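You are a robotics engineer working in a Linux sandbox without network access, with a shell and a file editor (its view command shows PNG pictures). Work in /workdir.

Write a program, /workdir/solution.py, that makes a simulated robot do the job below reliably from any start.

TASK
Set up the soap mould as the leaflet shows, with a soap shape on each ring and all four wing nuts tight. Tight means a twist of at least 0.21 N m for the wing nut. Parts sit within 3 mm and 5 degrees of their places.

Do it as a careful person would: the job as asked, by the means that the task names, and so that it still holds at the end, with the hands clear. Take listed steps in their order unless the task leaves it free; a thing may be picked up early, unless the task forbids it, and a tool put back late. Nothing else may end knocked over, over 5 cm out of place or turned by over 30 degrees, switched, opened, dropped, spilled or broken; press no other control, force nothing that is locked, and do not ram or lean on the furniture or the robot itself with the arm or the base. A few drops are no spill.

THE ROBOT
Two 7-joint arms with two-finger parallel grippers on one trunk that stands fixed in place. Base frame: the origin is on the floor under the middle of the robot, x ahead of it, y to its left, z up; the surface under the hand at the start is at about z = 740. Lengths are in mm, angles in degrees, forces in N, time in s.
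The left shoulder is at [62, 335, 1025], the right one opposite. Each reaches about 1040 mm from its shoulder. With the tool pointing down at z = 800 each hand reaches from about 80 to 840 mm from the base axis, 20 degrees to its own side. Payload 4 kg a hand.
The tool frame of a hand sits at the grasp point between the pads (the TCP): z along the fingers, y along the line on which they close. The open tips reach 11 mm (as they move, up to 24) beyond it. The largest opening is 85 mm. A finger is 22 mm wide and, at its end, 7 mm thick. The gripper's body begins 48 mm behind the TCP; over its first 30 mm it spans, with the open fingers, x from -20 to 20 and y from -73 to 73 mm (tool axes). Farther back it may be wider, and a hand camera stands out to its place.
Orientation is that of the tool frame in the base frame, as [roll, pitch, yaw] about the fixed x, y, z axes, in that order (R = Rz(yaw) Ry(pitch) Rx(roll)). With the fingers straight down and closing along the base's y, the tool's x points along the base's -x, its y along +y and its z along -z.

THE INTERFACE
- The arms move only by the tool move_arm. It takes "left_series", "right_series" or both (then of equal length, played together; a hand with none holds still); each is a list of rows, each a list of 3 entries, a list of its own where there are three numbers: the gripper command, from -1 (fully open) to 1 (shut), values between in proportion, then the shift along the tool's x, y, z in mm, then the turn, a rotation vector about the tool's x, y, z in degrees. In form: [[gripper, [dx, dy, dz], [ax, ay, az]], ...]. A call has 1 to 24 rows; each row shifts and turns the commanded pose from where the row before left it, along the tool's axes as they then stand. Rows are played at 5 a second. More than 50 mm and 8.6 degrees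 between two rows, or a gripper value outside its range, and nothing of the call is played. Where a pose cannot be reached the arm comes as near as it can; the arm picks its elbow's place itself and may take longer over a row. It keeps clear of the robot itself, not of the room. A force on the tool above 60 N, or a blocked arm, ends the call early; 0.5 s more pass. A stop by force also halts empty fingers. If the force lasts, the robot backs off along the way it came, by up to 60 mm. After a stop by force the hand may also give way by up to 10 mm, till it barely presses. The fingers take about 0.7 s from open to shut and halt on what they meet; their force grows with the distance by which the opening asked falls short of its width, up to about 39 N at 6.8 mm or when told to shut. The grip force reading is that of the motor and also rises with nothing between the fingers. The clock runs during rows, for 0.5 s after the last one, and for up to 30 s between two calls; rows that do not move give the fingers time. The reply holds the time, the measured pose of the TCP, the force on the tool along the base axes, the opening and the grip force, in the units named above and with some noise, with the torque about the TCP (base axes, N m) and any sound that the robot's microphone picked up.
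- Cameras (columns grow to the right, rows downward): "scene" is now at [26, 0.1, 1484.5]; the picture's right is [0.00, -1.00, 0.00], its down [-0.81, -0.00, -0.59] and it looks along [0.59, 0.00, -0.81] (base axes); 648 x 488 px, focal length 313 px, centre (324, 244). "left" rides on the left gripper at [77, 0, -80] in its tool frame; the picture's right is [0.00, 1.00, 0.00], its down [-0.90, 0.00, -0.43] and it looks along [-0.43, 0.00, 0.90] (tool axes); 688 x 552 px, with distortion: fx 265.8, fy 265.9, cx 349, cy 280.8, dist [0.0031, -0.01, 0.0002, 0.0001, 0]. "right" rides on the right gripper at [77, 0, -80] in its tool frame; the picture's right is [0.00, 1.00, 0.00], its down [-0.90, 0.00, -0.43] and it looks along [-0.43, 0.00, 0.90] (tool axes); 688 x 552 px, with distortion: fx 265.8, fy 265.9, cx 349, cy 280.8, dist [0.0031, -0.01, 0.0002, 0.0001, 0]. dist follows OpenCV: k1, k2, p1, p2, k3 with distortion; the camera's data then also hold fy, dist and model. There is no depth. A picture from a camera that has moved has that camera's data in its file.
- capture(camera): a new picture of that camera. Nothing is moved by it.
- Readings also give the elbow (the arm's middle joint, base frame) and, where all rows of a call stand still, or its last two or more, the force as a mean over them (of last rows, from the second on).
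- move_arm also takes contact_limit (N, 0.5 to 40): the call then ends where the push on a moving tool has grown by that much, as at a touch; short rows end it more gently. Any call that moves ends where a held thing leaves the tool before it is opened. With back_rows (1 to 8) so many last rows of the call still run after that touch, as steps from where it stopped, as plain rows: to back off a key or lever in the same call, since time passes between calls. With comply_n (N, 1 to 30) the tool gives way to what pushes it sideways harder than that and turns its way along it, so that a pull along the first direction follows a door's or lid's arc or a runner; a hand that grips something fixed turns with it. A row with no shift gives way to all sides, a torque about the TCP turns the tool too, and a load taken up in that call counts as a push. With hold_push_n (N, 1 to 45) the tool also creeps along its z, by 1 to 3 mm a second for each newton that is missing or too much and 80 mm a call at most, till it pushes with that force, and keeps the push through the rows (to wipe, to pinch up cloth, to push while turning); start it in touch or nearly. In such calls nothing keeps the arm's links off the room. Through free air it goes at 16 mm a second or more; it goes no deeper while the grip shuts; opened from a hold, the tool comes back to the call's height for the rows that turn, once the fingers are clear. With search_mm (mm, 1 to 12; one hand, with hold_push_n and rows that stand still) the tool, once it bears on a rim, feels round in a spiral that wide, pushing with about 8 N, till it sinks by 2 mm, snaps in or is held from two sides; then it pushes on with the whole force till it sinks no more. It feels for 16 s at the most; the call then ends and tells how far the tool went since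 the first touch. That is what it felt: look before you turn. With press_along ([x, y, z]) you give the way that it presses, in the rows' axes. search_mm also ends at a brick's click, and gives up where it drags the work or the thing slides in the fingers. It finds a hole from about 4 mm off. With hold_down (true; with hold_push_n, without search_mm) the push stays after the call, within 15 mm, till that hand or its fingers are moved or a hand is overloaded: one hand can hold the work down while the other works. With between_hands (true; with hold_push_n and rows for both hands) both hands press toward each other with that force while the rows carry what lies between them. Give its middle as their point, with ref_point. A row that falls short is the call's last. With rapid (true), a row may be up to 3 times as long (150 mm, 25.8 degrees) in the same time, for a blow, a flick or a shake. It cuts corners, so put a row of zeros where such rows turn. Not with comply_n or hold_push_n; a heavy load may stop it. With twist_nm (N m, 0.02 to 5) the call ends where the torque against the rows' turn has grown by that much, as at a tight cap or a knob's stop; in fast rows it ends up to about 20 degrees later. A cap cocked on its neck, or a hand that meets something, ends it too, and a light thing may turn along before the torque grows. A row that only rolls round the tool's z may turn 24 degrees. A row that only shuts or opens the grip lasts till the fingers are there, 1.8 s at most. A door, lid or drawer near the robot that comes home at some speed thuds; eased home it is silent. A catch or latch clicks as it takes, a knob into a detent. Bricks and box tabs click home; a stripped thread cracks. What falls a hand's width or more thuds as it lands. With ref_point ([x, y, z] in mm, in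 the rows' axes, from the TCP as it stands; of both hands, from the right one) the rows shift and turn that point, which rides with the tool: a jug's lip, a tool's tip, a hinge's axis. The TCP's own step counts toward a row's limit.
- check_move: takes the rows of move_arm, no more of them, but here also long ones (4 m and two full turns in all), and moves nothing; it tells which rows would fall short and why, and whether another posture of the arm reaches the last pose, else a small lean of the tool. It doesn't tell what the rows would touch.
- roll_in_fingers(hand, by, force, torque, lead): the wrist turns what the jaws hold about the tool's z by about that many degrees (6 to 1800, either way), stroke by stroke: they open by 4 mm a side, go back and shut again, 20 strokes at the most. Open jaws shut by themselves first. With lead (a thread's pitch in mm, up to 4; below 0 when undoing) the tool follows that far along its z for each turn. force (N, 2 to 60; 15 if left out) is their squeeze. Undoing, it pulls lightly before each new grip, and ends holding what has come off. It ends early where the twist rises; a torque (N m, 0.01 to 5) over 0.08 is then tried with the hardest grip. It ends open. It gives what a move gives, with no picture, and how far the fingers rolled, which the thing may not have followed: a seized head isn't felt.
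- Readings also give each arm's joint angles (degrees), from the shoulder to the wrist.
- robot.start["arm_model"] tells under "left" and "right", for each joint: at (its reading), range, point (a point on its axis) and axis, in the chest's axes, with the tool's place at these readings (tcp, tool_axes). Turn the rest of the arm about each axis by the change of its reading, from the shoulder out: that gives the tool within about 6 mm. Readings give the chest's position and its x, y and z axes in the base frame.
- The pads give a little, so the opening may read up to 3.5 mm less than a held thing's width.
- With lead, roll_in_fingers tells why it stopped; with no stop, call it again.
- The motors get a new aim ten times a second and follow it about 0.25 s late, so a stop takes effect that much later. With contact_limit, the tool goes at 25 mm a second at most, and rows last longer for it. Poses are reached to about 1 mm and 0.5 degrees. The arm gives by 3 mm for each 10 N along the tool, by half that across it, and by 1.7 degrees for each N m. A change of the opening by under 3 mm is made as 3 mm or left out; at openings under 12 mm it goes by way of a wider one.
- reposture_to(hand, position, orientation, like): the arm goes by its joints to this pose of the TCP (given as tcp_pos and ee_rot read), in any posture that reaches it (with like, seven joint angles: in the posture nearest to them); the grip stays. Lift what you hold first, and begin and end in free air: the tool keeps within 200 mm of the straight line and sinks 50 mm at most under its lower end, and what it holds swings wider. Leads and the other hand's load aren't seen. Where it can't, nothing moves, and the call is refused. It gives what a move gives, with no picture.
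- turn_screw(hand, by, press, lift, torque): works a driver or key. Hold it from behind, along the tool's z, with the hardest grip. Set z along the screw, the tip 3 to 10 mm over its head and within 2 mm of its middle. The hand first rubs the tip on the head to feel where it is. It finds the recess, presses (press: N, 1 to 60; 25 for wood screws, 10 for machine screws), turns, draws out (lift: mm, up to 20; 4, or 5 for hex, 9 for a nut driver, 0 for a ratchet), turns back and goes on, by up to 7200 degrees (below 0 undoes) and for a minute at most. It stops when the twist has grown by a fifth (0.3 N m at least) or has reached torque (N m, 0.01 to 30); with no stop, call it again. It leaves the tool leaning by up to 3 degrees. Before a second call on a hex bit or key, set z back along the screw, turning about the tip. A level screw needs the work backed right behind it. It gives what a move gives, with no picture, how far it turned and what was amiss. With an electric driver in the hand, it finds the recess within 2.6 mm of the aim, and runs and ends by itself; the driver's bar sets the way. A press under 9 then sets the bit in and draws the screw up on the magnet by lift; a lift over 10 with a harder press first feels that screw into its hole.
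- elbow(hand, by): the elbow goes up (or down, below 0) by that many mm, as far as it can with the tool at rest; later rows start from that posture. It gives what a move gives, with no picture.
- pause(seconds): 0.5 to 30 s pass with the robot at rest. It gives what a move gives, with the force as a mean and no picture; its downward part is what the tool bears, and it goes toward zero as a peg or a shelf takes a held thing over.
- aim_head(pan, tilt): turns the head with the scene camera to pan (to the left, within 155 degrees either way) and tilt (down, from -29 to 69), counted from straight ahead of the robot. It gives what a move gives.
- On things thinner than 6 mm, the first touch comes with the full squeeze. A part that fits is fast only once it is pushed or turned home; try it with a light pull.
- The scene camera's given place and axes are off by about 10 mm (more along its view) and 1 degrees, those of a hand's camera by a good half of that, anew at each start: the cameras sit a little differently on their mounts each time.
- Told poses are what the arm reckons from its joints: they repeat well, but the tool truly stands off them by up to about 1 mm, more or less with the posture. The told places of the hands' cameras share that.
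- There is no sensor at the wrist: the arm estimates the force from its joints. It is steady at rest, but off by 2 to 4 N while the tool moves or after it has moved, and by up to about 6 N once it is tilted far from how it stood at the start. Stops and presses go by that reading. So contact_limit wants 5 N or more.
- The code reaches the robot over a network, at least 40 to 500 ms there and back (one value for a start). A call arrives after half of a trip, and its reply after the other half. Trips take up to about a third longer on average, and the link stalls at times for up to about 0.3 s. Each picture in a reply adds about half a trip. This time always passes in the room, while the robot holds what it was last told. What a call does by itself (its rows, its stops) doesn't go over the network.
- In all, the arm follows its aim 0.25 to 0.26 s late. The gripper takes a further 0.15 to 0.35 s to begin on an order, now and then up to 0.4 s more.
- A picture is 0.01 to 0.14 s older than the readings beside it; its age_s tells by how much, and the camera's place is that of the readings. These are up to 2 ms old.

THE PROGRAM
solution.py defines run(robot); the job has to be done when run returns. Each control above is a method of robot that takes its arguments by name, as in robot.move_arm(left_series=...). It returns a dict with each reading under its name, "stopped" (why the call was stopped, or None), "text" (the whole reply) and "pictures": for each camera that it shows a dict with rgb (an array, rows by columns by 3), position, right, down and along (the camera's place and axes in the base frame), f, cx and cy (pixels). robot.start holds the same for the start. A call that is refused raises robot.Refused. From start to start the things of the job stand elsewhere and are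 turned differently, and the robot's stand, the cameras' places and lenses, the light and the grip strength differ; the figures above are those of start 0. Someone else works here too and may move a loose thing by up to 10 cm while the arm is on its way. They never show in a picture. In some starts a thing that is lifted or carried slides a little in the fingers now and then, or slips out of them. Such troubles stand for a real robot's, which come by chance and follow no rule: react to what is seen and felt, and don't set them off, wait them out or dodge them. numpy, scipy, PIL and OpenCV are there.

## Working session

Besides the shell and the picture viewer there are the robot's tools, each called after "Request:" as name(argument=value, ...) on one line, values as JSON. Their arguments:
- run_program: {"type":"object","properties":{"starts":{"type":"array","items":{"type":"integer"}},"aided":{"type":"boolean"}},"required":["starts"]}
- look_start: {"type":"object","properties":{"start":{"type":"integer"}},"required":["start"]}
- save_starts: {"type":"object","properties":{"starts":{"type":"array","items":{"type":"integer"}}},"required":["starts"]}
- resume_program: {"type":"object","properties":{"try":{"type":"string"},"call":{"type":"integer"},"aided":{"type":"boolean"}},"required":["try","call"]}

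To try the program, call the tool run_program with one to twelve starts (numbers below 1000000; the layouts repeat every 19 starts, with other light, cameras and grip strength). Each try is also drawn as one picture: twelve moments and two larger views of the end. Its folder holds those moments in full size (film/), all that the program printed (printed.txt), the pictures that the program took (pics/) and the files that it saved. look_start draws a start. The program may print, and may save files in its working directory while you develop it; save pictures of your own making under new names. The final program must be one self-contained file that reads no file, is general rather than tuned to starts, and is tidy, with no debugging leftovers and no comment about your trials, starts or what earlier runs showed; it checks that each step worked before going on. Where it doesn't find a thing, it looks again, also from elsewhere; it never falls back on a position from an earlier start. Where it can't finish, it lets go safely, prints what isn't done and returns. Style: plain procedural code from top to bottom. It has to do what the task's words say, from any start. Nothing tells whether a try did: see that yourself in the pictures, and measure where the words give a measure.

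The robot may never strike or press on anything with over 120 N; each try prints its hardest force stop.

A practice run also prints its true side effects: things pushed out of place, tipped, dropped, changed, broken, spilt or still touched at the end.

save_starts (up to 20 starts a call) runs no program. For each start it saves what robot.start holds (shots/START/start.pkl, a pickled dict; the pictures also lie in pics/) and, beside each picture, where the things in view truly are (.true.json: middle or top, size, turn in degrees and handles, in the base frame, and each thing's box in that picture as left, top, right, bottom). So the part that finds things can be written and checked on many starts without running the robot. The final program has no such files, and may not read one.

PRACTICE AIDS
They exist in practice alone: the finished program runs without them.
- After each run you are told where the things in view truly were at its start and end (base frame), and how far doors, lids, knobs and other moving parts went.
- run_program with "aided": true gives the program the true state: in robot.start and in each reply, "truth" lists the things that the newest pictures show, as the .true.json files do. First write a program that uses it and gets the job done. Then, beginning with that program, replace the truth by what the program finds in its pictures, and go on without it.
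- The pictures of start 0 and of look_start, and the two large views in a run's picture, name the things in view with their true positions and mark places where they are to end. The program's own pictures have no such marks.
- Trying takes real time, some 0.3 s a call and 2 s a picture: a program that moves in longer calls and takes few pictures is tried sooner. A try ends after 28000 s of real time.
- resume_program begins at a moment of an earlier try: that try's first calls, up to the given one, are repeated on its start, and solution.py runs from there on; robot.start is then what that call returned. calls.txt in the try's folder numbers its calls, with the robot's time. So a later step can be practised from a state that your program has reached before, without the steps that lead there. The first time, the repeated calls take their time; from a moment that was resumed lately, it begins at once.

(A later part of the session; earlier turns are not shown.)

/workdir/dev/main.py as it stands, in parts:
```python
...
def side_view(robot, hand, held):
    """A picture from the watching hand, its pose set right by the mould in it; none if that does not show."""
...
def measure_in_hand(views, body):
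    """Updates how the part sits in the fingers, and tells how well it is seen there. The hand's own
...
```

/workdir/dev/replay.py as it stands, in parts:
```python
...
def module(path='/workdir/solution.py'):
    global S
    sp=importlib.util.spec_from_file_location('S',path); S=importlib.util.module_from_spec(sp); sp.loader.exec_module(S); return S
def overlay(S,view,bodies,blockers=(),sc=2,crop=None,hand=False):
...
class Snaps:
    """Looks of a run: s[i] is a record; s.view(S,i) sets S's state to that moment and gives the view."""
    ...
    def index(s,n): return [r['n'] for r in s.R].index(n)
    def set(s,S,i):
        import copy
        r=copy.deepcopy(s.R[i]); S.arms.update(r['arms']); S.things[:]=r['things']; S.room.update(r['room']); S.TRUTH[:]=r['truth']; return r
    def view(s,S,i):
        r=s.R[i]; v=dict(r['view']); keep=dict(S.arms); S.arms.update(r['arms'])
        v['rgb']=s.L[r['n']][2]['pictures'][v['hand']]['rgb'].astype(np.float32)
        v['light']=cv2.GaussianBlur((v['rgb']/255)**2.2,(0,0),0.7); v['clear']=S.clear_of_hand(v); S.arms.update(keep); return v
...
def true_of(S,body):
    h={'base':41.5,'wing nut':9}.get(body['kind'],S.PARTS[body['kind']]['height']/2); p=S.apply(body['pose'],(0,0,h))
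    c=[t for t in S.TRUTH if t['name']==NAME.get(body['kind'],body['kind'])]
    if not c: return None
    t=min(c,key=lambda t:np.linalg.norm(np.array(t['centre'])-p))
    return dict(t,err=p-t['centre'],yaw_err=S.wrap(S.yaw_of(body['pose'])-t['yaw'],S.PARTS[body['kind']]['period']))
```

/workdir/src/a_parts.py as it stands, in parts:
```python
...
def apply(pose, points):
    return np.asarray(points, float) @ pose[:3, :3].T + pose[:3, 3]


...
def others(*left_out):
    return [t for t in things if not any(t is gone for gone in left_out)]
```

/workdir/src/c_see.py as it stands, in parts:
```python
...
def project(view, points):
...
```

```bash
cd /workdir; cat src/g_nuts.py src/z_run.py; cat dev/build.sh dev/harness.py dev/replay.py
```

```text
# ---------------------------------------------------------------- tightening the nuts

TIGHT = 0.5         # N m: over twice what is asked, as the arm reads a twist only roughly
HUB = 14.7          # a nut's width across its hub
WIDE = 44.0         # an opening that clears its wings
PITCH = 1.0


def wound(hand):
    """How far the hand is turned clockwise from having its camera away from the shoulder."""
    return SIDE[hand] * present_turn(hand)


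def nut_grip(hand, nut, turn):
    """The tool's pose on the nut's hub, wound this far."""
    spot = (*nut['pose'][:2, 3], TABLE + CLAMP_TOP + 4 + finger_tip(HUB))
    return tool_frame(spot, bearing(hand, tool_frame(spot, 0)) - turn)


def spun(hand, by, height):
    """The way of a clockwise turn about the fingers that ends at this height."""
    start = arms[hand]['tool']
    return steps_to(start, twisted(start, (0, 0, height - start[2, 3], 0, 0, -np.radians(by))), -by)


def snug(robot, hand):
    """Turns on in small steps while the nut resists. True once it resists with the twist wanted."""
    twists = []
    while wound(hand) < 160 and len(twists) < 18 and (len(twists) < 4 or np.mean(twists[-3:]) > 0.15):
        play(robot, hand, [[STILL, [0.0, 0.0, 4.0]], [STILL, STILL], [STILL, STILL]])
        twists.append(arms[hand]['twist'])
        if len(twists) > 1 and np.mean(twists[-2:]) > TIGHT:
            print('      snug', twists)  # dev
            return True
    print('      not snug', twists)  # dev
    return False


def run_down(robot, hand, nut):
    """Turns the nut between the open fingers by half turns. True once it is tight."""
    height = arms[hand]['tool'][2, 3]
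    for _ in range(24):
        set_grip(robot, hand, 0)
        if abs(arms[hand]['width'] - HUB) > 3:
            print('      hub width', arms[hand]['width'])  # dev
            return False
        start = wound(hand)
        resists = follow(robot, hand, spun(hand, np.clip(80 - start, 30, 180), height - 1.5), twist_nm=0.35)
        nut['sunk'] += PITCH * (wound(hand) - start) / 360
        print('      stroke', _, round(wound(hand)), arms[hand]['twist'], arms[hand]['force'], bool(resists), arms[hand]['joints'][2])  # dev
        if resists and snug(robot, hand):
            return True
        if wound(hand) > 10:
            set_grip(robot, hand, WIDE)
            check(glide(robot, hand, spun(hand, -180, height)))
    return False


def see_nut(robot, hand, nut):
    """Measures the mould and the nut on its stud."""
    travel(robot, hand, raised(nut_grip(hand, nut, -90), 50))
    view = look(robot, hand)
    if fit([view], mould(), [], ON_MOULD) < 0.45:
        raise Trouble('the mould is not where it was')
    height = TABLE + max(THREAD - nut['sunk'], CLAMP_TOP)
    support, seen = measure('wing nut', nut['pose'], [view], others(nut), [height], 2)
    report('on stud', support, seen)  # dev
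    if support < 0.5:
        raise Trouble('a wing nut is not to be seen on its stud')
    nut['pose'] = seen['pose']


def tighten(robot, nut):
    around = loose(*KIT) + all_of('leaflet')
    hand = max(HANDS, key=lambda hand: min(ease(hand, nut_grip(hand, nut, turn), WIDE, around)
                                           for turn in range(-100, 141, 30)))
    nut['sunk'] = 0.0
    for _ in range(4):
        try:
            see_nut(robot, hand, nut)
            grip = nut_grip(hand, nut, wrap(yaw_of(nut_grip(hand, nut, -70)) - yaw_of(nut['pose']), 180) - 70)
            arms[hand]['grip'] = grip_for(WIDE)
            travel(robot, hand, raised(grip, 25))
            check(move(robot, hand, grip, 4, contact_limit=8))
            if not run_down(robot, hand, nut):
                raise Trouble('a wing nut does not get tight')
            if nut['sunk'] < THREAD - CLAMP_TOP - 2:
                raise Trouble('a wing nut binds before it is down')
            set_grip(robot, hand, WIDE)
            release(robot, hand)
            nut['tight'] = True
            return see_nut(robot, hand, nut)
        except Trouble as trouble:
            print('Trying again: %s.' % trouble)
            set_grip(robot, hand, WIDE)
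            release(robot, hand)
            find_mould_anew(robot)
    raise Trouble('a wing nut cannot be tightened')


# ---------------------------------------------------------------- the job

def inspect(robot):
    """Looks the mould over from two sides. What is not in its place counts as loose again."""
    base = all_of('base')[0]
    find_mould_anew(robot)
    hand, views = 'left' if base['pose'][1, 3] > 0 else 'right', []
    for aside in (45, -45):
        travel(robot, hand, with_camera_at(apply(base['pose'], (aside, 30, 250)), 90, 5))
        views.append(look(robot, hand))
    fit(views, mould(), [], ON_MOULD)
    for body in [t for t in all_of(*KIT) if t['placed'] and t['kind'] != 'wing nut']:
        goal = base['pose'] @ body['place']
        seen = thing(body['kind'], goal)
        support = fit(views, [seen], others(body), (2, 2, 0, 0, 0, 2))
        miss = twist_between(goal, seen['pose'])
        print('      inspect', body['kind'], round(support, 2), miss[:2].round(1), np.degrees(miss[5]).round(1))  # dev
        if support < 0.35 or np.hypot(*miss[:2]) > 3 or np.degrees(abs(miss[5])) > 5:
            body['placed'] = False


def set_soaps(robot, plan):
    """Sets a soap on each ring that lacks one, till the mould is seen to be right."""
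    base = all_of('base')[0]
    for _ in range(3):
        for kind, place in plan:
            if not any(t['placed'] and apart(t['place'], place) < 5 for t in all_of(kind)):
                set_part(robot, kind, base, place, 45)
        inspect(robot)
        if not loose(*SOAPS):
            return


def assemble(robot):
    survey(robot)
    plan = read_leaflet(robot)
    base = all_of('base')[0]
    for y, yaw in ((-90, 0), (90, 180)):
        set_part(robot, 'long wall', base, frame((0, y, FLOOR), yaw), STUD_TOP - FLOOR)
    for x, yaw in ((97, 90), (-97, -90)):
        set_part(robot, 'end wall', base, frame((x, 0, FLOOR), yaw), 40)
    set_part(robot, 'long divider', base, frame((0, 0, LINER)), 40)
    for x in (31, -31):
        set_part(robot, 'cross divider', base, frame((x, 0, LINER), 90), 40)
    set_soaps(robot, plan)
    for x in (112, -112):
        set_part(robot, 'clamp bar', base, frame((x, 0, RIM), 90), STUD_TOP - RIM)
    things.extend(thing('stud', base['pose'] @ frame((x, y, CLAMP_TOP)), placed=True) for x, y in STUDS)
    for stud in all_of('stud'):
        set_part(robot, 'wing nut', stud, frame((0, 0, THREAD - CLAMP_TOP)), STUD_TOP - THREAD)
    for nut in all_of('wing nut'):
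        tighten(robot, nut)
    set_soaps(robot, plan)


def left_undone():
    unset = {kind: count - sum(t['placed'] for t in all_of(kind)) for kind, count in KIT.items()}
    slack = KIT['wing nut'] - sum('tight' in nut for nut in all_of('wing nut'))
    return ['%d x %s to set' % (count, kind) for kind, count in unset.items() if count] + (
        ['%d x wing nut to tighten' % slack] if slack else [])


def run(robot):
    for stage in (wake, assemble, free_hands, park_both):
        try:
            stage(robot)
        except (Trouble, robot.Refused) as trouble:
            print('Giving up: %s.' % trouble)
    undone = left_undone()
    print('Not done: %s.' % ', '.join(undone) if undone else 'Done: the mould is set up and its nuts are tight.')
#!/bin/bash
# build.sh [final | dev [extra python lines]]
cd /workdir
cat src/[a-z]_*.py > dev/main.py
if [ "$1" = final ]; then grep -v "# dev$" dev/main.py > solution.py; else cat dev/main.py dev/harness.py > solution.py; echo "$2" >> solution.py; fi
python3 -c "import ast;ast.parse(open('solution.py').read())"


# ======== dev harness
import pickle as _pickle, time as _time, os as _os, traceback as _tb
class _Rec:
    def __init__(self, robot, replay=None, n=0):
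        self.r=robot; self.Refused=robot.Refused; self.log=[]; self.old=[]
        self.start=robot.start
        if replay:
            L=[]
            with open(replay,'rb') as f:
                try:
                    while True: L.append(_pickle.load(f))
                except EOFError: pass
            self.start=L[0]; self.old=L[1:n+1]
        self.f=open('log.pkl','wb'); _pickle.dump(self.start,self.f); self.n=0
    def __getattr__(self,name):
        def call(**kw):
            self.n+=1
            if self.old:
                m,k,rep=self.old.pop(0)
                assert m==name,(self.n,m,name)
                if not self.old: print('==== live after call',self.n)
            else:
                try: rep=getattr(self.r,name)(**kw)
                except self.Refused as e: rep=('refused',str(e))
            _pickle.dump((name,kw,{k:v for k,v in rep.items() if k!='pictures' or name=='capture'} if isinstance(rep,dict) else rep),self.f); self.f.flush()
            if isinstance(rep,dict) and rep.get('truth'):
                for t in rep['truth']: pass
                TRUTH[:]=list(rep['truth'])+[t for t in TRUTH if not any(t['name']==u['name'] and np.linalg.norm(np.subtract(t['centre'],u['centre']))<15 for u in rep['truth'])]
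            if isinstance(rep,tuple): print('  #',self.n,name,'REFUSED',rep[1]); raise self.Refused(rep[1])
            if (rep.get('stopped') and 'as much as was asked' not in rep['stopped']) or VERBOSE:
                h=kw.get('hand') or ('left' if 'left_series' in kw else 'right')
                if name!='capture' and not self.old: print('  #',self.n,name,h,{k:v for k,v in kw.items() if 'series' not in k and k not in('hand','like','press_along')},'t',rep['t'],rep[h+'_tcp_pos'],rep[h+'_ee_rot'],'w',rep[h+'_grip_width'],'F',rep[h+'_wrist_force'],'M',rep[h+'_wrist_torque'],(rep['stopped'] or '')[:110],[l[:150] for l in rep['text'].split('\n') if not l.startswith(('t:','left_','right_','chest','head','stopped','left joints','right joints'))])
            return rep
        return call
VERBOSE=False; REPLAY=None; NCALL=0
_run=run
def run(robot):
    np.set_printoptions(suppress=True,linewidth=200)
    import io,contextlib,sys
    f=open('debug.txt','w',buffering=1); rec=_Rec(robot,REPLAY,NCALL)
    try:
        with contextlib.redirect_stdout(f):
            try: _run(rec)
            except Exception: _tb.print_exc(file=f)
    finally:
        f.close(); L=open('debug.txt').read().split('\n')
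        print('\n'.join(l[:150] for l in L if l[:6] in ('Trying','Not do','Done: ','Traceb','Giving') or 'Error' in l or 'Trouble' in l or 'SHORT' in l or 'FAILED' in l or 'RELAY' in l)[-900:])
TRUTH=[]
def report(what,support,body):
    k={'base':'mould base','heart':'soap heart','star':'soap star','flower':'soap flower'}.get(body['kind'],body['kind'])
    h={'base':41.5,'wing nut':9}.get(body['kind'],PARTS[body['kind']]['height']/2)
    p=apply(body['pose'],(0,0,h)); y=yaw_of(body['pose']); txt=''
    c=[t for t in TRUTH if t['name']==k and (k!='wing nut' or np.linalg.norm(np.array(t['centre'])-p)<20)]
    if c:
        t=min(c,key=lambda t:np.linalg.norm(np.array(t['centre'])-p))
        txt='err %s %.1f tilt %.1f/%d'%((p-t['centre']).round(1),wrap(y-t['yaw'],PARTS[body['kind']]['period']),np.degrees(np.arccos(min(1,body['pose'][2,2]))),t['tilt'])
    print('      %s %s %.2f'%(what,body['kind'],support),txt or 'at %s %.1f'%(p.round(1),y))
_look=look
def look(robot,hand):
    import sys,copy
    v=_look(robot,hand); f=sys._getframe(1)
    body=f.f_locals.get('body') or f.f_locals.get('held') or f.f_locals.get('nut')
    rec=dict(n=robot.n,caller=f.f_code.co_name,above=f.f_back.f_code.co_name,view={k:v[k] for k in v if k not in('rgb','light','clear')},things=things,arms=arms,room=room,truth=TRUTH,body=body if isinstance(body,dict) else None)
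    with open(SNAP,'ab') as o: _pickle.dump(rec,o)
    return v
SNAP='snap.pkl'
def load_state(robot,run,n):
    a,t=_pickle.load(open('/workdir/runs/%s/state%d.pkl'%(run,n),'rb'))
    arms.update(a); things[:]=t; note(robot.start)
import sys,pickle,os; sys.path.insert(0,'/workdir/dev')
import numpy as np, cv2
np.set_printoptions(suppress=True,linewidth=200,precision=2)
def read(run):
    L=[]
    with open(f'/workdir/runs/{run}/log.pkl','rb') as f:
        try:
            while True: L.append(pickle.load(f))
        except EOFError: pass
    return L
class End(BaseException): pass
class Fake:
    class Refused(Exception): pass
    def __init__(s,run,stop=10**9): s.L=read(run); s.start=s.L[0]; s.n=0; s.stop=stop
    def __getattr__(s,name):
        def call(**kw):
            s.n+=1
            if s.n>=len(s.L) or s.n>s.stop: raise End()
            m,k,rep=s.L[s.n]
            assert m==name,(s.n,m,name)
            if isinstance(rep,tuple): raise s.Refused(rep[1])
            if rep.get('truth'): S.TRUTH[:]=list(rep['truth'])+[t for t in S.TRUTH if not any(t['name']==u['name'] and np.linalg.norm(np.subtract(t['centre'],u['centre']))<15 for u in rep['truth'])]
            return rep
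        return call
import importlib.util
def module(path='/workdir/solution.py'):
    global S
    sp=importlib.util.spec_from_file_location('S',path); S=importlib.util.module_from_spec(sp); sp.loader.exec_module(S); return S
def overlay(S,view,bodies,blockers=(),sc=2,crop=None,hand=False):
    im=cv2.resize(view['rgb'][...,::-1].astype(np.uint8),None,fx=sc,fy=sc,interpolation=cv2.INTER_CUBIC)
    for b in bodies:
        if S.PARTS[b['kind']]['edges'] is None: continue
        t=S.trace(view,[b],[o for o in list(bodies)+list(blockers) if o is not b],2)
        if t:
            off,st=S.nearest_edges(t,2)[:2]
            for p,o,s_ in zip(t['pixels'],off,st):
                cv2.circle(im,tuple((((p+0.5)*sc-0.5)*16).astype(int).tolist()),12,(0,255,0) if abs(o)<0.8 and s_>0.3 else (0,0,255),-1,cv2.LINE_AA,4)
    if hand:
        m=cv2.resize(view['clear'],None,fx=sc,fy=sc,interpolation=cv2.INTER_NEAREST)
        cv2.drawContours(im,cv2.findContours(m,cv2.RETR_LIST,cv2.CHAIN_APPROX_SIMPLE)[0],-1,(255,255,0),1)
    if crop: im=im[crop[1]*sc:crop[3]*sc,crop[0]*sc:crop[2]*sc]
    return im
class Snaps:
    """Looks of a run: s[i] is a record; s.view(S,i) sets S's state to that moment and gives the view."""
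    def __init__(s,run):
        s.R=[]
        with open(f'/workdir/runs/{run}/snap.pkl','rb') as f:
            try:
                while True: s.R.append(pickle.load(f))
            except EOFError: pass
        s.L=read(run)
    def index(s,n): return [r['n'] for r in s.R].index(n)
    def set(s,S,i):
        import copy
        r=copy.deepcopy(s.R[i]); S.arms.update(r['arms']); S.things[:]=r['things']; S.room.update(r['room']); S.TRUTH[:]=r['truth']; return r
    def view(s,S,i):
        r=s.R[i]; v=dict(r['view']); keep=dict(S.arms); S.arms.update(r['arms'])
        v['rgb']=s.L[r['n']][2]['pictures'][v['hand']]['rgb'].astype(np.float32)
        v['light']=cv2.GaussianBlur((v['rgb']/255)**2.2,(0,0),0.7); v['clear']=S.clear_of_hand(v); S.arms.update(keep); return v
NAME={'base':'mould base','heart':'soap heart','star':'soap star','flower':'soap flower'}
def true_of(S,body):
    h={'base':41.5,'wing nut':9}.get(body['kind'],S.PARTS[body['kind']]['height']/2); p=S.apply(body['pose'],(0,0,h))
    c=[t for t in S.TRUTH if t['name']==NAME.get(body['kind'],body['kind'])]
    if not c: return None
    t=min(c,key=lambda t:np.linalg.norm(np.array(t['centre'])-p))
    return dict(t,err=p-t['centre'],yaw_err=S.wrap(S.yaw_of(body['pose'])-t['yaw'],S.PARTS[body['kind']]['period']))
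```

```bash
cd /workdir; cat dev/b1.py; grep -v "^  #" runs/024_start5/debug.txt | sed -n 25,110p | cut -c1-170
```

```text
import sys,io,contextlib,copy; sys.path.insert(0,'/workdir/dev')
from replay import *
S=module()
O=module('/tmp/old.py'); S=module(); O.arms=S.arms; O.things=S.things
new=S.measure_in_hand
for run in sys.argv[1:]:
    P=Snaps(run); rows=[]
    for i,r in enumerate(P.R[:-1]):
        if r['caller']=='see_held' and P.R[i+1]['caller']=='side_view':
            r=P.set(S,i+1); body=r['body']; own=P.view(S,i); side=P.view(S,i+1)
            S.look=lambda *a: side
            with contextlib.redirect_stdout(io.StringIO()):
                sv=S.side_view(None,side['hand'],body)
                if not sv: continue
                held=body['held']; out=[]
                for f in (O.measure_in_hand,new):
                    body['held']=held; s=f([own]+sv,body); t=true_of(S,body)
                    e=body['pose'][:3,:3].T@t['err']; L=2*S.PARTS[body['kind']]['top'][:,0].max()
                    true_rise=t['foot_top_z'][1]-t['foot_top_z'][0]-S.PARTS[body['kind']]['height']
                    out.append((s,*e,abs(body['pose'][2,0])*L-true_rise))
            rows.append((body['kind'],r['n'],np.array(out)))
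    for k in dict.fromkeys(r[0] for r in rows):
        A=np.array([r[2] for r in rows if r[0]==k])
        print(run,k[:9].ljust(9),len(A),*['%s sup %.2f mean %s max %s |'%(nm,A[:,j,0].min(),A[:,j,1:].mean(0).round(1),np.abs(A[:,j,1:]).max(0).round(1)) for j,nm in enumerate(('old','new'))])
    for k,n,o in rows:
        if np.abs(o[1,1:4]).max()>2.5 or abs(o[1,4])>4: print('   ',k,n,o.round(1).tolist())
      near long wall 0.95 err [ 0.5  0.1 -0. ] 0.1 tilt 0.0/0
      width 19.9 20.0
      side view 0.98 [ 0.4 -0.2 -0.2]
      trials [np.float64(0.94), np.float64(0.91), np.float64(0.88)]
      held 0.94 mould 0.98 slid [ 0.4  0.2 -0.2] [0.  0.3 0.1]
             long wall 0.94 err [0.5 0.5 0.2] 0.2 tilt 0.4/0
      off [  1.   -0.5 -20.3] [ 0.1 -0.4  0.1]
      side view 0.98 [ 0.3 -0.  -0. ]
      trials [np.float64(0.92), np.float64(0.89), np.float64(0.86)]
      held 0.92 mould 0.97 slid [ 0.1 -0.   0.2] [0.  0.1 0. ]
             long wall 0.92 err [ 0.8  0.4 -0.3] -0.3 tilt 0.1/0
      off [-0.3  0.3  0.1] [0.1 0.1 0.5]
      line up 5 [-0.19 -0.29  0.34] -0.09
      lowered to 62.7 [-2.4  2.3 -3.6]
      wiggle 1.5 [ 0.1  0.3 -6. ] False [-4.   2.  -2.1]
      lowered to -0.0 [-2.8  3.7 -2. ]
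      side view 0.97 [-0.  -0.3  0. ]
      trials [np.float64(0.83), np.float64(0.8), np.float64(0.77)]
      held 0.83 mould 0.90 slid [-0.   0.  -0.1] [ 0.   0.2 -0. ]
             long wall 0.83 err [ 0.7  0.5 -0.1] 0.2 tilt 0.1/0
      home? long wall [ 0.3 -0.4  0.2] [0.  0.1 0. ] 0.3
      placed long wall 0.95 err [ 0.4  0.2 -0.3] 0.1 tilt 0.0/0
      home? long wall [ 0.5 -0.4 -0.2] [ 0.   0.  -0.1] -0.2
long wall left 80 
      hover long wall 0.98 err [ 0.3  0.2 -0. ] 0.1 tilt 0.0/0
      near long wall 0.98 err [ 0.   0.2 -0. ] 0.2 tilt 0.0/0
      width 19.9 20.0
      side view 0.93 [ 0.   0.  -0.2]
      trials [np.float64(0.92), np.float64(0.89), np.float64(0.86)]
      held 0.92 mould 0.94 slid [ 0.2  0.  -0.3] [-0.  -0.1  0.2]
             long wall 0.92 err [ 0.5 -0.5 -0.4] -0.1 tilt 0.4/1
      off [  0.3   0.  -20.8] [ 0.2 -0.3  0.2]
      side view 0.94 [ 0.1 -0.8  0.4]
      trials [np.float64(0.92), np.float64(0.89), np.float64(0.86)]
      held 0.92 mould 0.94 slid [0.  0.  0.2] [-0.  0. -0.]
             long wall 0.92 err [ 0.3  0.2 -0.3] 0.4 tilt 0.4/0
      off [ 0.4  0.1 -0.7] [-0.3  0.2 -0.2]
      line up 3 [-0.29 -0.09 -0.06] -0.04
      lowered to 63.2 [-1.3  2.  -2.8]
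      wiggle 1.5 [ 0.  -0.7 -5.9] False [-3.   2.  -1.6]
      lowered to 0.8 [-2.9  4.3 -0.2]
      side view 0.88 [ 0.2 -1.5  0.1]
      trials [np.float64(0.86), np.float64(0.83), np.float64(0.8)]
      held 0.86 mould 0.86 slid [ 0.1  0.1 -0.9] [-0.  -0.4 -0.1]
             long wall 0.86 err [0.1 0.6 0.7] 0.2 tilt 0.3/0
      home? long wall [ 0.3 -0.7  1.1] [0.1 0.3 0. ] 1.7
      placed long wall 0.95 err [ 0.4  0.7 -0.4] 0.1 tilt 0.0/0
      home? long wall [ 0.7  0.5 -0.6] [-0.  -0.  -0.1] -0.6
end wall right 154 
      hover end wall 0.93 err [ 0.4  0.4 -0. ] 0.4 tilt 0.0/0
      near end wall 0.85 err [ 0.4  0.  -0. ] 0.5 tilt 0.0/0
      width 12.1 11.4
      side view 0.87 [-0.1  0.7  0.3]
      trials [np.float64(0.79), np.float64(0.76), np.float64(0.55)]
      held 0.79 mould 0.82 slid [ 1.1 -0.  -1.1] [-0.   1.8  0.4]
             end wall 0.79 err [-0.6 -0.7  1.9] 0.2 tilt 1.5/1
      off [  1.4   1.6 -46. ] [ 1.5 -0.2  0.1]
      side view 0.85 [-0.1  0.3  0.2]
      trials [np.float64(0.76), np.float64(0.72), np.float64(0.7)]
      held 0.76 mould 0.92 slid [-0.3 -0.   0.1] [ 0.  -0.1 -0. ]
             end wall 0.76 err [-0.  -0.6  1.9] 0.2 tilt 0.1/2
      off [-0.3  0.2 -0. ] [0.1 0.1 0.1]
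      line up 0 [-0.35  0.18 -0.01] 0.05
      lowered to 37.5 [-1.1  1.6  0. ]
      wiggle 1.5 [-0.6  0.6 -6. ] False [-0.6  0.9 -0.6]
      lowered to 1.6 [-1.1  0.   5.8]
      side view 0.92 [-0.4  0.8  0.1]
      trials [np.float64(0.71), np.float64(0.67), np.float64(0.64)]
      held 0.71 mould 0.79 slid [0.1 0.1 0.5] [ 0.   0.8 -0.2]
             end wall 0.71 err [0.4 0.3 1. ] 0.4 tilt 1.1/0
      home? end wall [ 0.4 -0.1  0.8] [-1.1 -0.2  0.1] 2.4
      placed end wall 0.92 err [0.7 0.5 0.2] 0.3 tilt 0.0/0
      home? end wall [ 1.2  0.8 -0.1] [-0.   0.   0.3] -0.0
end wall right 142 
      hover end wall 0.96 err [-0.8 -0.6 -0. ] 0.4 tilt 0.0/0
      near end wall 0.86 err [-0.5 -0.5 -0. ] 0.5 tilt 0.0/0
      width 12.1 11.4
      side view 0.87 [-1.1  0.6 -0.5]
      trials [np.float64(0.84), np.float64(0.81), np.float64(0.78)]
      held 0.84 mould 0.65 slid [ 0.5  0.1 -1.9] [0.  1.1 0.1]
             end wall 0.84 err [-0.8  0.3  1.5] 0.0 tilt 0.9/0
      off [  1.1   0.5 -47.4] [ 0.9 -0.1  0. ]
      side view 0.86 [-0.8  0.8 -0.3]
      trials [np.float64(0.69), np.float64(0.68), np.float64(0.63)]
      held 0.69 mould 0.81 slid [-0.1 -0.   0.3] [ 0.  -0.1  0.1]
             end wall 0.69 err [-0.7  0.9  1.3] -0.5 tilt 0.1/1
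```

```bash
cd /workdir; grep -v "^  #" runs/024_start5/debug.txt | sed -n 110,230p | grep -v "trials\|line up" | cut -c1-130
```

```text
             end wall 0.69 err [-0.7  0.9  1.3] -0.5 tilt 0.1/1
      off [-0.3  0.6 -0.3] [-0.  -0.1  0.7]
      lowered to 38.2 [-0.3 -1.3 -1.9]
      wiggle 1.5 [ 0.3  0.3 -7. ] False [-0.5  0.7 -1.5]
      lowered to 1.4 [-1.3  1.6 -0.3]
      side view 0.86 [-0.2  1.2 -0.2]
      held 0.73 mould 0.81 slid [ 0.9 -0.  -0.5] [ 0.   1.  -0.2]
             end wall 0.73 err [-0.1 -0.1  1.9] 0.2 tilt 1.3/0
      home? end wall [ 0.2 -0.1  1.7] [-1.3  0.1  0. ] 3.7
      side view 0.87 [-0.8  0.6 -0.3]
      held 0.82 mould 0.76 slid [0.3 0.1 0.1] [0.  0.  0.1]
             end wall 0.82 err [-0.7  0.1  2.1] 0.1 tilt 0.9/0
      off [ -0.1   0.7 -19.2] [ 1.  -0.1 -0.1]
      side view 0.86 [-0.7  0.7 -0.3]
      held 0.76 mould 0.77 slid [-0.  -0.   0.2] [-0.  0.  0.]
             end wall 0.76 err [-0.5 -0.4  1.9] 0.2 tilt 0.1/1
      off [0.5 0.  0.1] [ 0.2 -0.  -0. ]
      lowered to 38.2 [-2.4 -0.5 -0.5]
      wiggle 1.5 [ 0.1 -0.4 -5.8] False [-0.5 -0.3 -0.1]
      lowered to 1.6 [-2.2  0.7  6.3]
      side view 0.88 [-0.4  1.3 -0.1]
      held 0.76 mould 0.81 slid [ 0.4 -0.  -0.1] [-0.   1.4 -0. ]
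             end wall 0.76 err [-0.8 -0.1  1.7] 0.2 tilt 1.8/0
      home? end wall [ 0.3 -0.1  1.5] [-1.8  0.1  0.1] 4.2
      side view 0.85 [-0.8  0.8 -0.3]
      held 0.74 mould 0.73 slid [-0.   0.1  0.1] [ 0.  -0.4  0. ]
             end wall 0.74 err [-0.1 -0.9  2.2] 0.2 tilt 1.1/0
      off [  0.2   0.5 -16.3] [ 1.2 -0.1 -0.1]
      side view 0.85 [-0.6  1.1 -0.2]
      held 0.75 mould 0.72 slid [-0.1  0.   0.2] [-0.  -0.2  0. ]
             end wall 0.75 err [-0.8  0.   1.6] 0.2 tilt 0.2/1
      off [-0.3 -0.5  0.5] [-0.1 -0.  -0. ]
      lowered to 37.3 [-0.3  1.4 -0.5]
      wiggle 1.5 [-0.3 -0.7 -6.7] False [-0.8  1.1 -0.6]
      lowered to 1.3 [-3.   1.8  6.3]
      side view 0.87 [ 0.1  0.8 -0.2]
      held 0.63 mould 0.86 slid [-9.  -0.1  0.8] [0.  2.1 0. ]
             end wall 0.63 err [0.1 9.5 1. ] 0.2 tilt 2.4/0
      home? end wall [1.  8.3 0.8] [-2.4  0.1 -0.3] 4.3
Trying again: the end wall does not go home.
      stock end wall 0.92 err [-0.9  0.2 -0. ] -0.4 tilt 0.0/0
      stock long divider 0.97 err [-0.9  0.6 -0. ] 0.2 tilt 0.0/0
      stock cross divider 0.93 err [-0.6  0.  -0. ] 0.3 tilt 0.0/0
      stock cross divider 0.96 err [-0.4  0.3  0. ] 0.3 tilt 0.0/0
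end wall right 144 
      hover end wall 0.95 err [-0.3 -0.1 -0. ] -0.2 tilt 0.0/0
      near end wall 0.93 err [-0.3 -0.3 -0. ] -0.2 tilt 0.0/0
      width 12.1 11.4
      side view 0.87 [-0.4  0.5  0.1]
      held 0.75 mould 0.75 slid [ 1.8  0.1 -1.7] [-0.   1.5  0.1]
             end wall 0.75 err [-0.4 -0.2  1.8] 0.1 tilt 1.5/0
      off [  0.1   1.8 -46.7] [1.6 0.  0.3]
      side view 0.85 [-0.   0.6  0. ]
      held 0.60 mould 0.80 slid [-0.6 -0.1 -1.1] [ 0.  -1.2  0.1]
             end wall 0.60 err [-0.4  0.4  2.2] 0.0 tilt 1.6/2
      off [-0.3 -0.8 -1.1] [-1.6 -0.   0.3]
      side view 0.86 [ 0.2  0.6 -0.1]
      held 0.70 mould 0.80 slid [ 0.9 -0.1  1.9] [-0.   1.5  0.1]
             end wall 0.70 err [-0.5 -0.8  0.7] -0.6 tilt 1.6/0
      off [-0.3  0.6  2.6] [ 1.6 -0.1  0. ]
      side view 0.86 [ 0.1  0.8 -0.4]
      held 0.63 mould 0.82 slid [ 2.   0.  -0.2] [-0.  0. -0.]
             end wall 0.63 err [-0.1 -2.2  0.6] -0.6 tilt 0.1/2
      off [ 0.3  2.3 -0.1] [ 0.1 -0.  -0. ]
      lowered to 38.0 [-0.5  1.1 -0.6]
      wiggle 1.5 [ 0.  -0.9 -6. ] False [-0.1 -2.1  0.1]
      lowered to -0.0 [-1.6 -1.9  4.3]
      side view 0.86 [ 0.5  0.9 -0.1]
      held 0.73 mould 0.83 slid [ 1.   0.1 -1.5] [-0.   1.7 -0.2]
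             end wall 0.73 err [-0.7 -3.3  1.9] -0.4 tilt 2.1/0
      home? end wall [-0.  -2.3  1.6] [-2.1 -0.3  0.2] 4.7
      side view 0.87 [-0.5  0.6 -0. ]
      held 0.76 mould 0.89 slid [-2.   0.1  0.3] [ 0.  -0.7  0. ]
             end wall 0.76 err [-0.  -1.2  1.4] -0.4 tilt 1.0/1
      off [  0.6   0.5 -17.6] [ 1.   0.3 -0.3]
      side view 0.88 [-0.1  0.4 -0.4]
      held 0.75 mould 0.87 slid [ 0.7 -0.   0. ] [-0.   0.3 -0. ]
             end wall 0.75 err [-0.3 -1.4  1.4] 0.2 tilt 0.5/1
      off [-0.5  0.9  0.8] [0.5 0.2 0.2]
      lowered to 39.0 [-0.7  1.5  1.4]
      wiggle 1.5 [ 0.1  0.  -6.3] False [-0.7  0.4  4. ]
      lowered to 20.4 [-0.6  0.3 -0.2]
      wiggle 1.5 [0.  0.1 0. ] False [-4.  -1.7  8.5]
      lowered to 20.4 [-2.1  0.5 -0.4]
      wiggle 2.2 [0.  0.  0.5] True [-1.   0.6 -1.2]
      lowered to 20.4 [-1.4  0.1 -1. ]
      wiggle 3 [0.5 0.1 0.5] True [-1.1  1.9 -1.2]
      lowered to 20.4 [-0.9  1.8 -0.8]
      side view 0.87 [-0.7  1.5  0.2]
      held 0.63 mould 0.79 slid [-6.7  0.2 -0.7] [ -0.  -13.5  -0.1]
             end wall 0.63 err [-0.3  0.8  1.8] 0.3 tilt 13.6/14
      off [ -0.7  -7.3 -21.3] [-13.6   0.1  -0.1]
      side view 0.86 [-0.6  1.2 -0.3]
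      held 0.64 mould 0.78 slid [ 0.6 -0.1  1.4] [ 0.  -0.9  0.2]
             end wall 0.64 err [-0.4 -0.   0.3] -0.0 tilt 0.8/0
      off [0.3 1.3 1.3] [-0.8  0.2  0.2]
      lowered to 37.5 [-1.8  1.2 -0.2]
      wiggle 1.5 [ 0.9 -0.2 -5.9] False [-1.1  0.3 -0.1]
```

```bash
cd /workdir; cat > /tmp/o1.py <<'E'
import sys,io,contextlib; sys.path.insert(0,'/workdir/dev')
from replay import *
S=module()
P=Snaps(sys.argv[1]); ims=[]
print([(r['n'],r['body']['kind']) for r in P.R if r['caller']=='see_held'])
for n in map(int,sys.argv[2:]):
    i=P.index(n); r=P.set(S,i+1); body=r['body']; own=P.view(S,i); side=P.view(S,i+1)
    S.look=lambda *a: side
    sv=S.side_view(None,side['hand'],body); s=S.measure_in_hand([own]+sv,body); t=true_of(S,body); print(s,t)
    row=[]
    for v,sc in ((own,2),(side,5)):
        c=S.project(v,S.apply(body['pose'],(0,0,20)))
        w,h=(344,276) if sc==2 else (90,55)
        if sc==2: crop=(200,0,500,552-2)
        else: crop=(int(c[0]-w),int(c[1]-110),int(c[0]+w),int(c[1]+110))
        row.append(overlay(S,v,[body],S.others(body),sc,crop))
    cv2.imwrite('/tmp/o%d.png'%n,np.hstack(row))
E
OMP_NUM_THREADS=1 python3 /tmp/o1.py 024_start5 2>&1 | tail -3
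```

```text
[(75, 'long wall'), (80, 'long wall'), (93, 'long wall'), (121, 'long wall'), (126, 'long wall'), (136, 'long wall'), (159, 'end wall'), (164, 'end wall'), (171, 'end wall'), (196, 'end wall'), (201, 'end wall'), (210, 'end wall'), (215, 'end wall'), (220, 'end wall'), (228, 'end wall'), (233, 'end wall'), (238, 'end wall'), (251, 'end wall'), (291, 'end wall'), (296, 'end wall'), (301, 'end wall'), (306, 'end wall'), (314, 'end wall'), (319, 'end wall'), (324, 'end wall'), (344, 'end wall'), (349, 'end wall'), (362, 'end wall'), (385, 'long divider'), (390, 'long divider'), (403, 'long divider'), (426, 'cross divider'), (431, 'cross divider'), (436, 'cross divider'), (452, 'cross divider'), (457, 'cross divider'), (468, 'cross divider'), (473, 'cross divider'), (478, 'cross divider'), (541, 'cross divider'), (546, 'cross divider'), (557, 'cross divider'), (562, 'cross divider'), (567, 'cross divider'), (582, 'cross divider'), (587, 'cross divider'), (592, 'cross divider'), (644, 'cross divider'), (649, 'cross divider'), (667, 'cross divider'), (672, 'cross divider'), (677, 'cross divider'), (687, 'cross divider'), (692, 'cross divider'), (697, 'cross divider')]
```

```bash
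cd /workdir; OMP_NUM_THREADS=1 python3 /tmp/o1.py 024_start5 228 431 2>&1 | tail -6 | cut -c1-400
```

```text
      side view 0.87 [-0.5  1.3 -0.1]
      trials [np.float64(0.73), np.float64(0.7), np.float64(0.65)]
0.7329617964128421 {'name': 'end wall', 'centre': [489.0, 55.0, 778.0], 'size': [168.0, 12.0, 40.0], 'yaw': 88.0, 'tilt': 0, 'foot_top_z': [758.0, 798.0], 'err': array([-0.83, -0.05,  1.75]), 'yaw_err': np.float64(0.2314447288911765)}
      side view 0.84 [ 0.3  1.9 -0.4]
      trials [np.float64(0.71), np.float64(0.68), np.float64(0.65)]
0.713245845599644 {'name': 'cross divider', 'centre': [360.0, 59.0, 821.0], 'size': [168.0, 4.0, 40.0], 'yaw': 88.0, 'tilt': 1, 'foot_top_z': [799.0, 843.0], 'err': array([-0.27, -2.16,  3.26]), 'yaw_err': np.float64(0.23211204144476483)}
```

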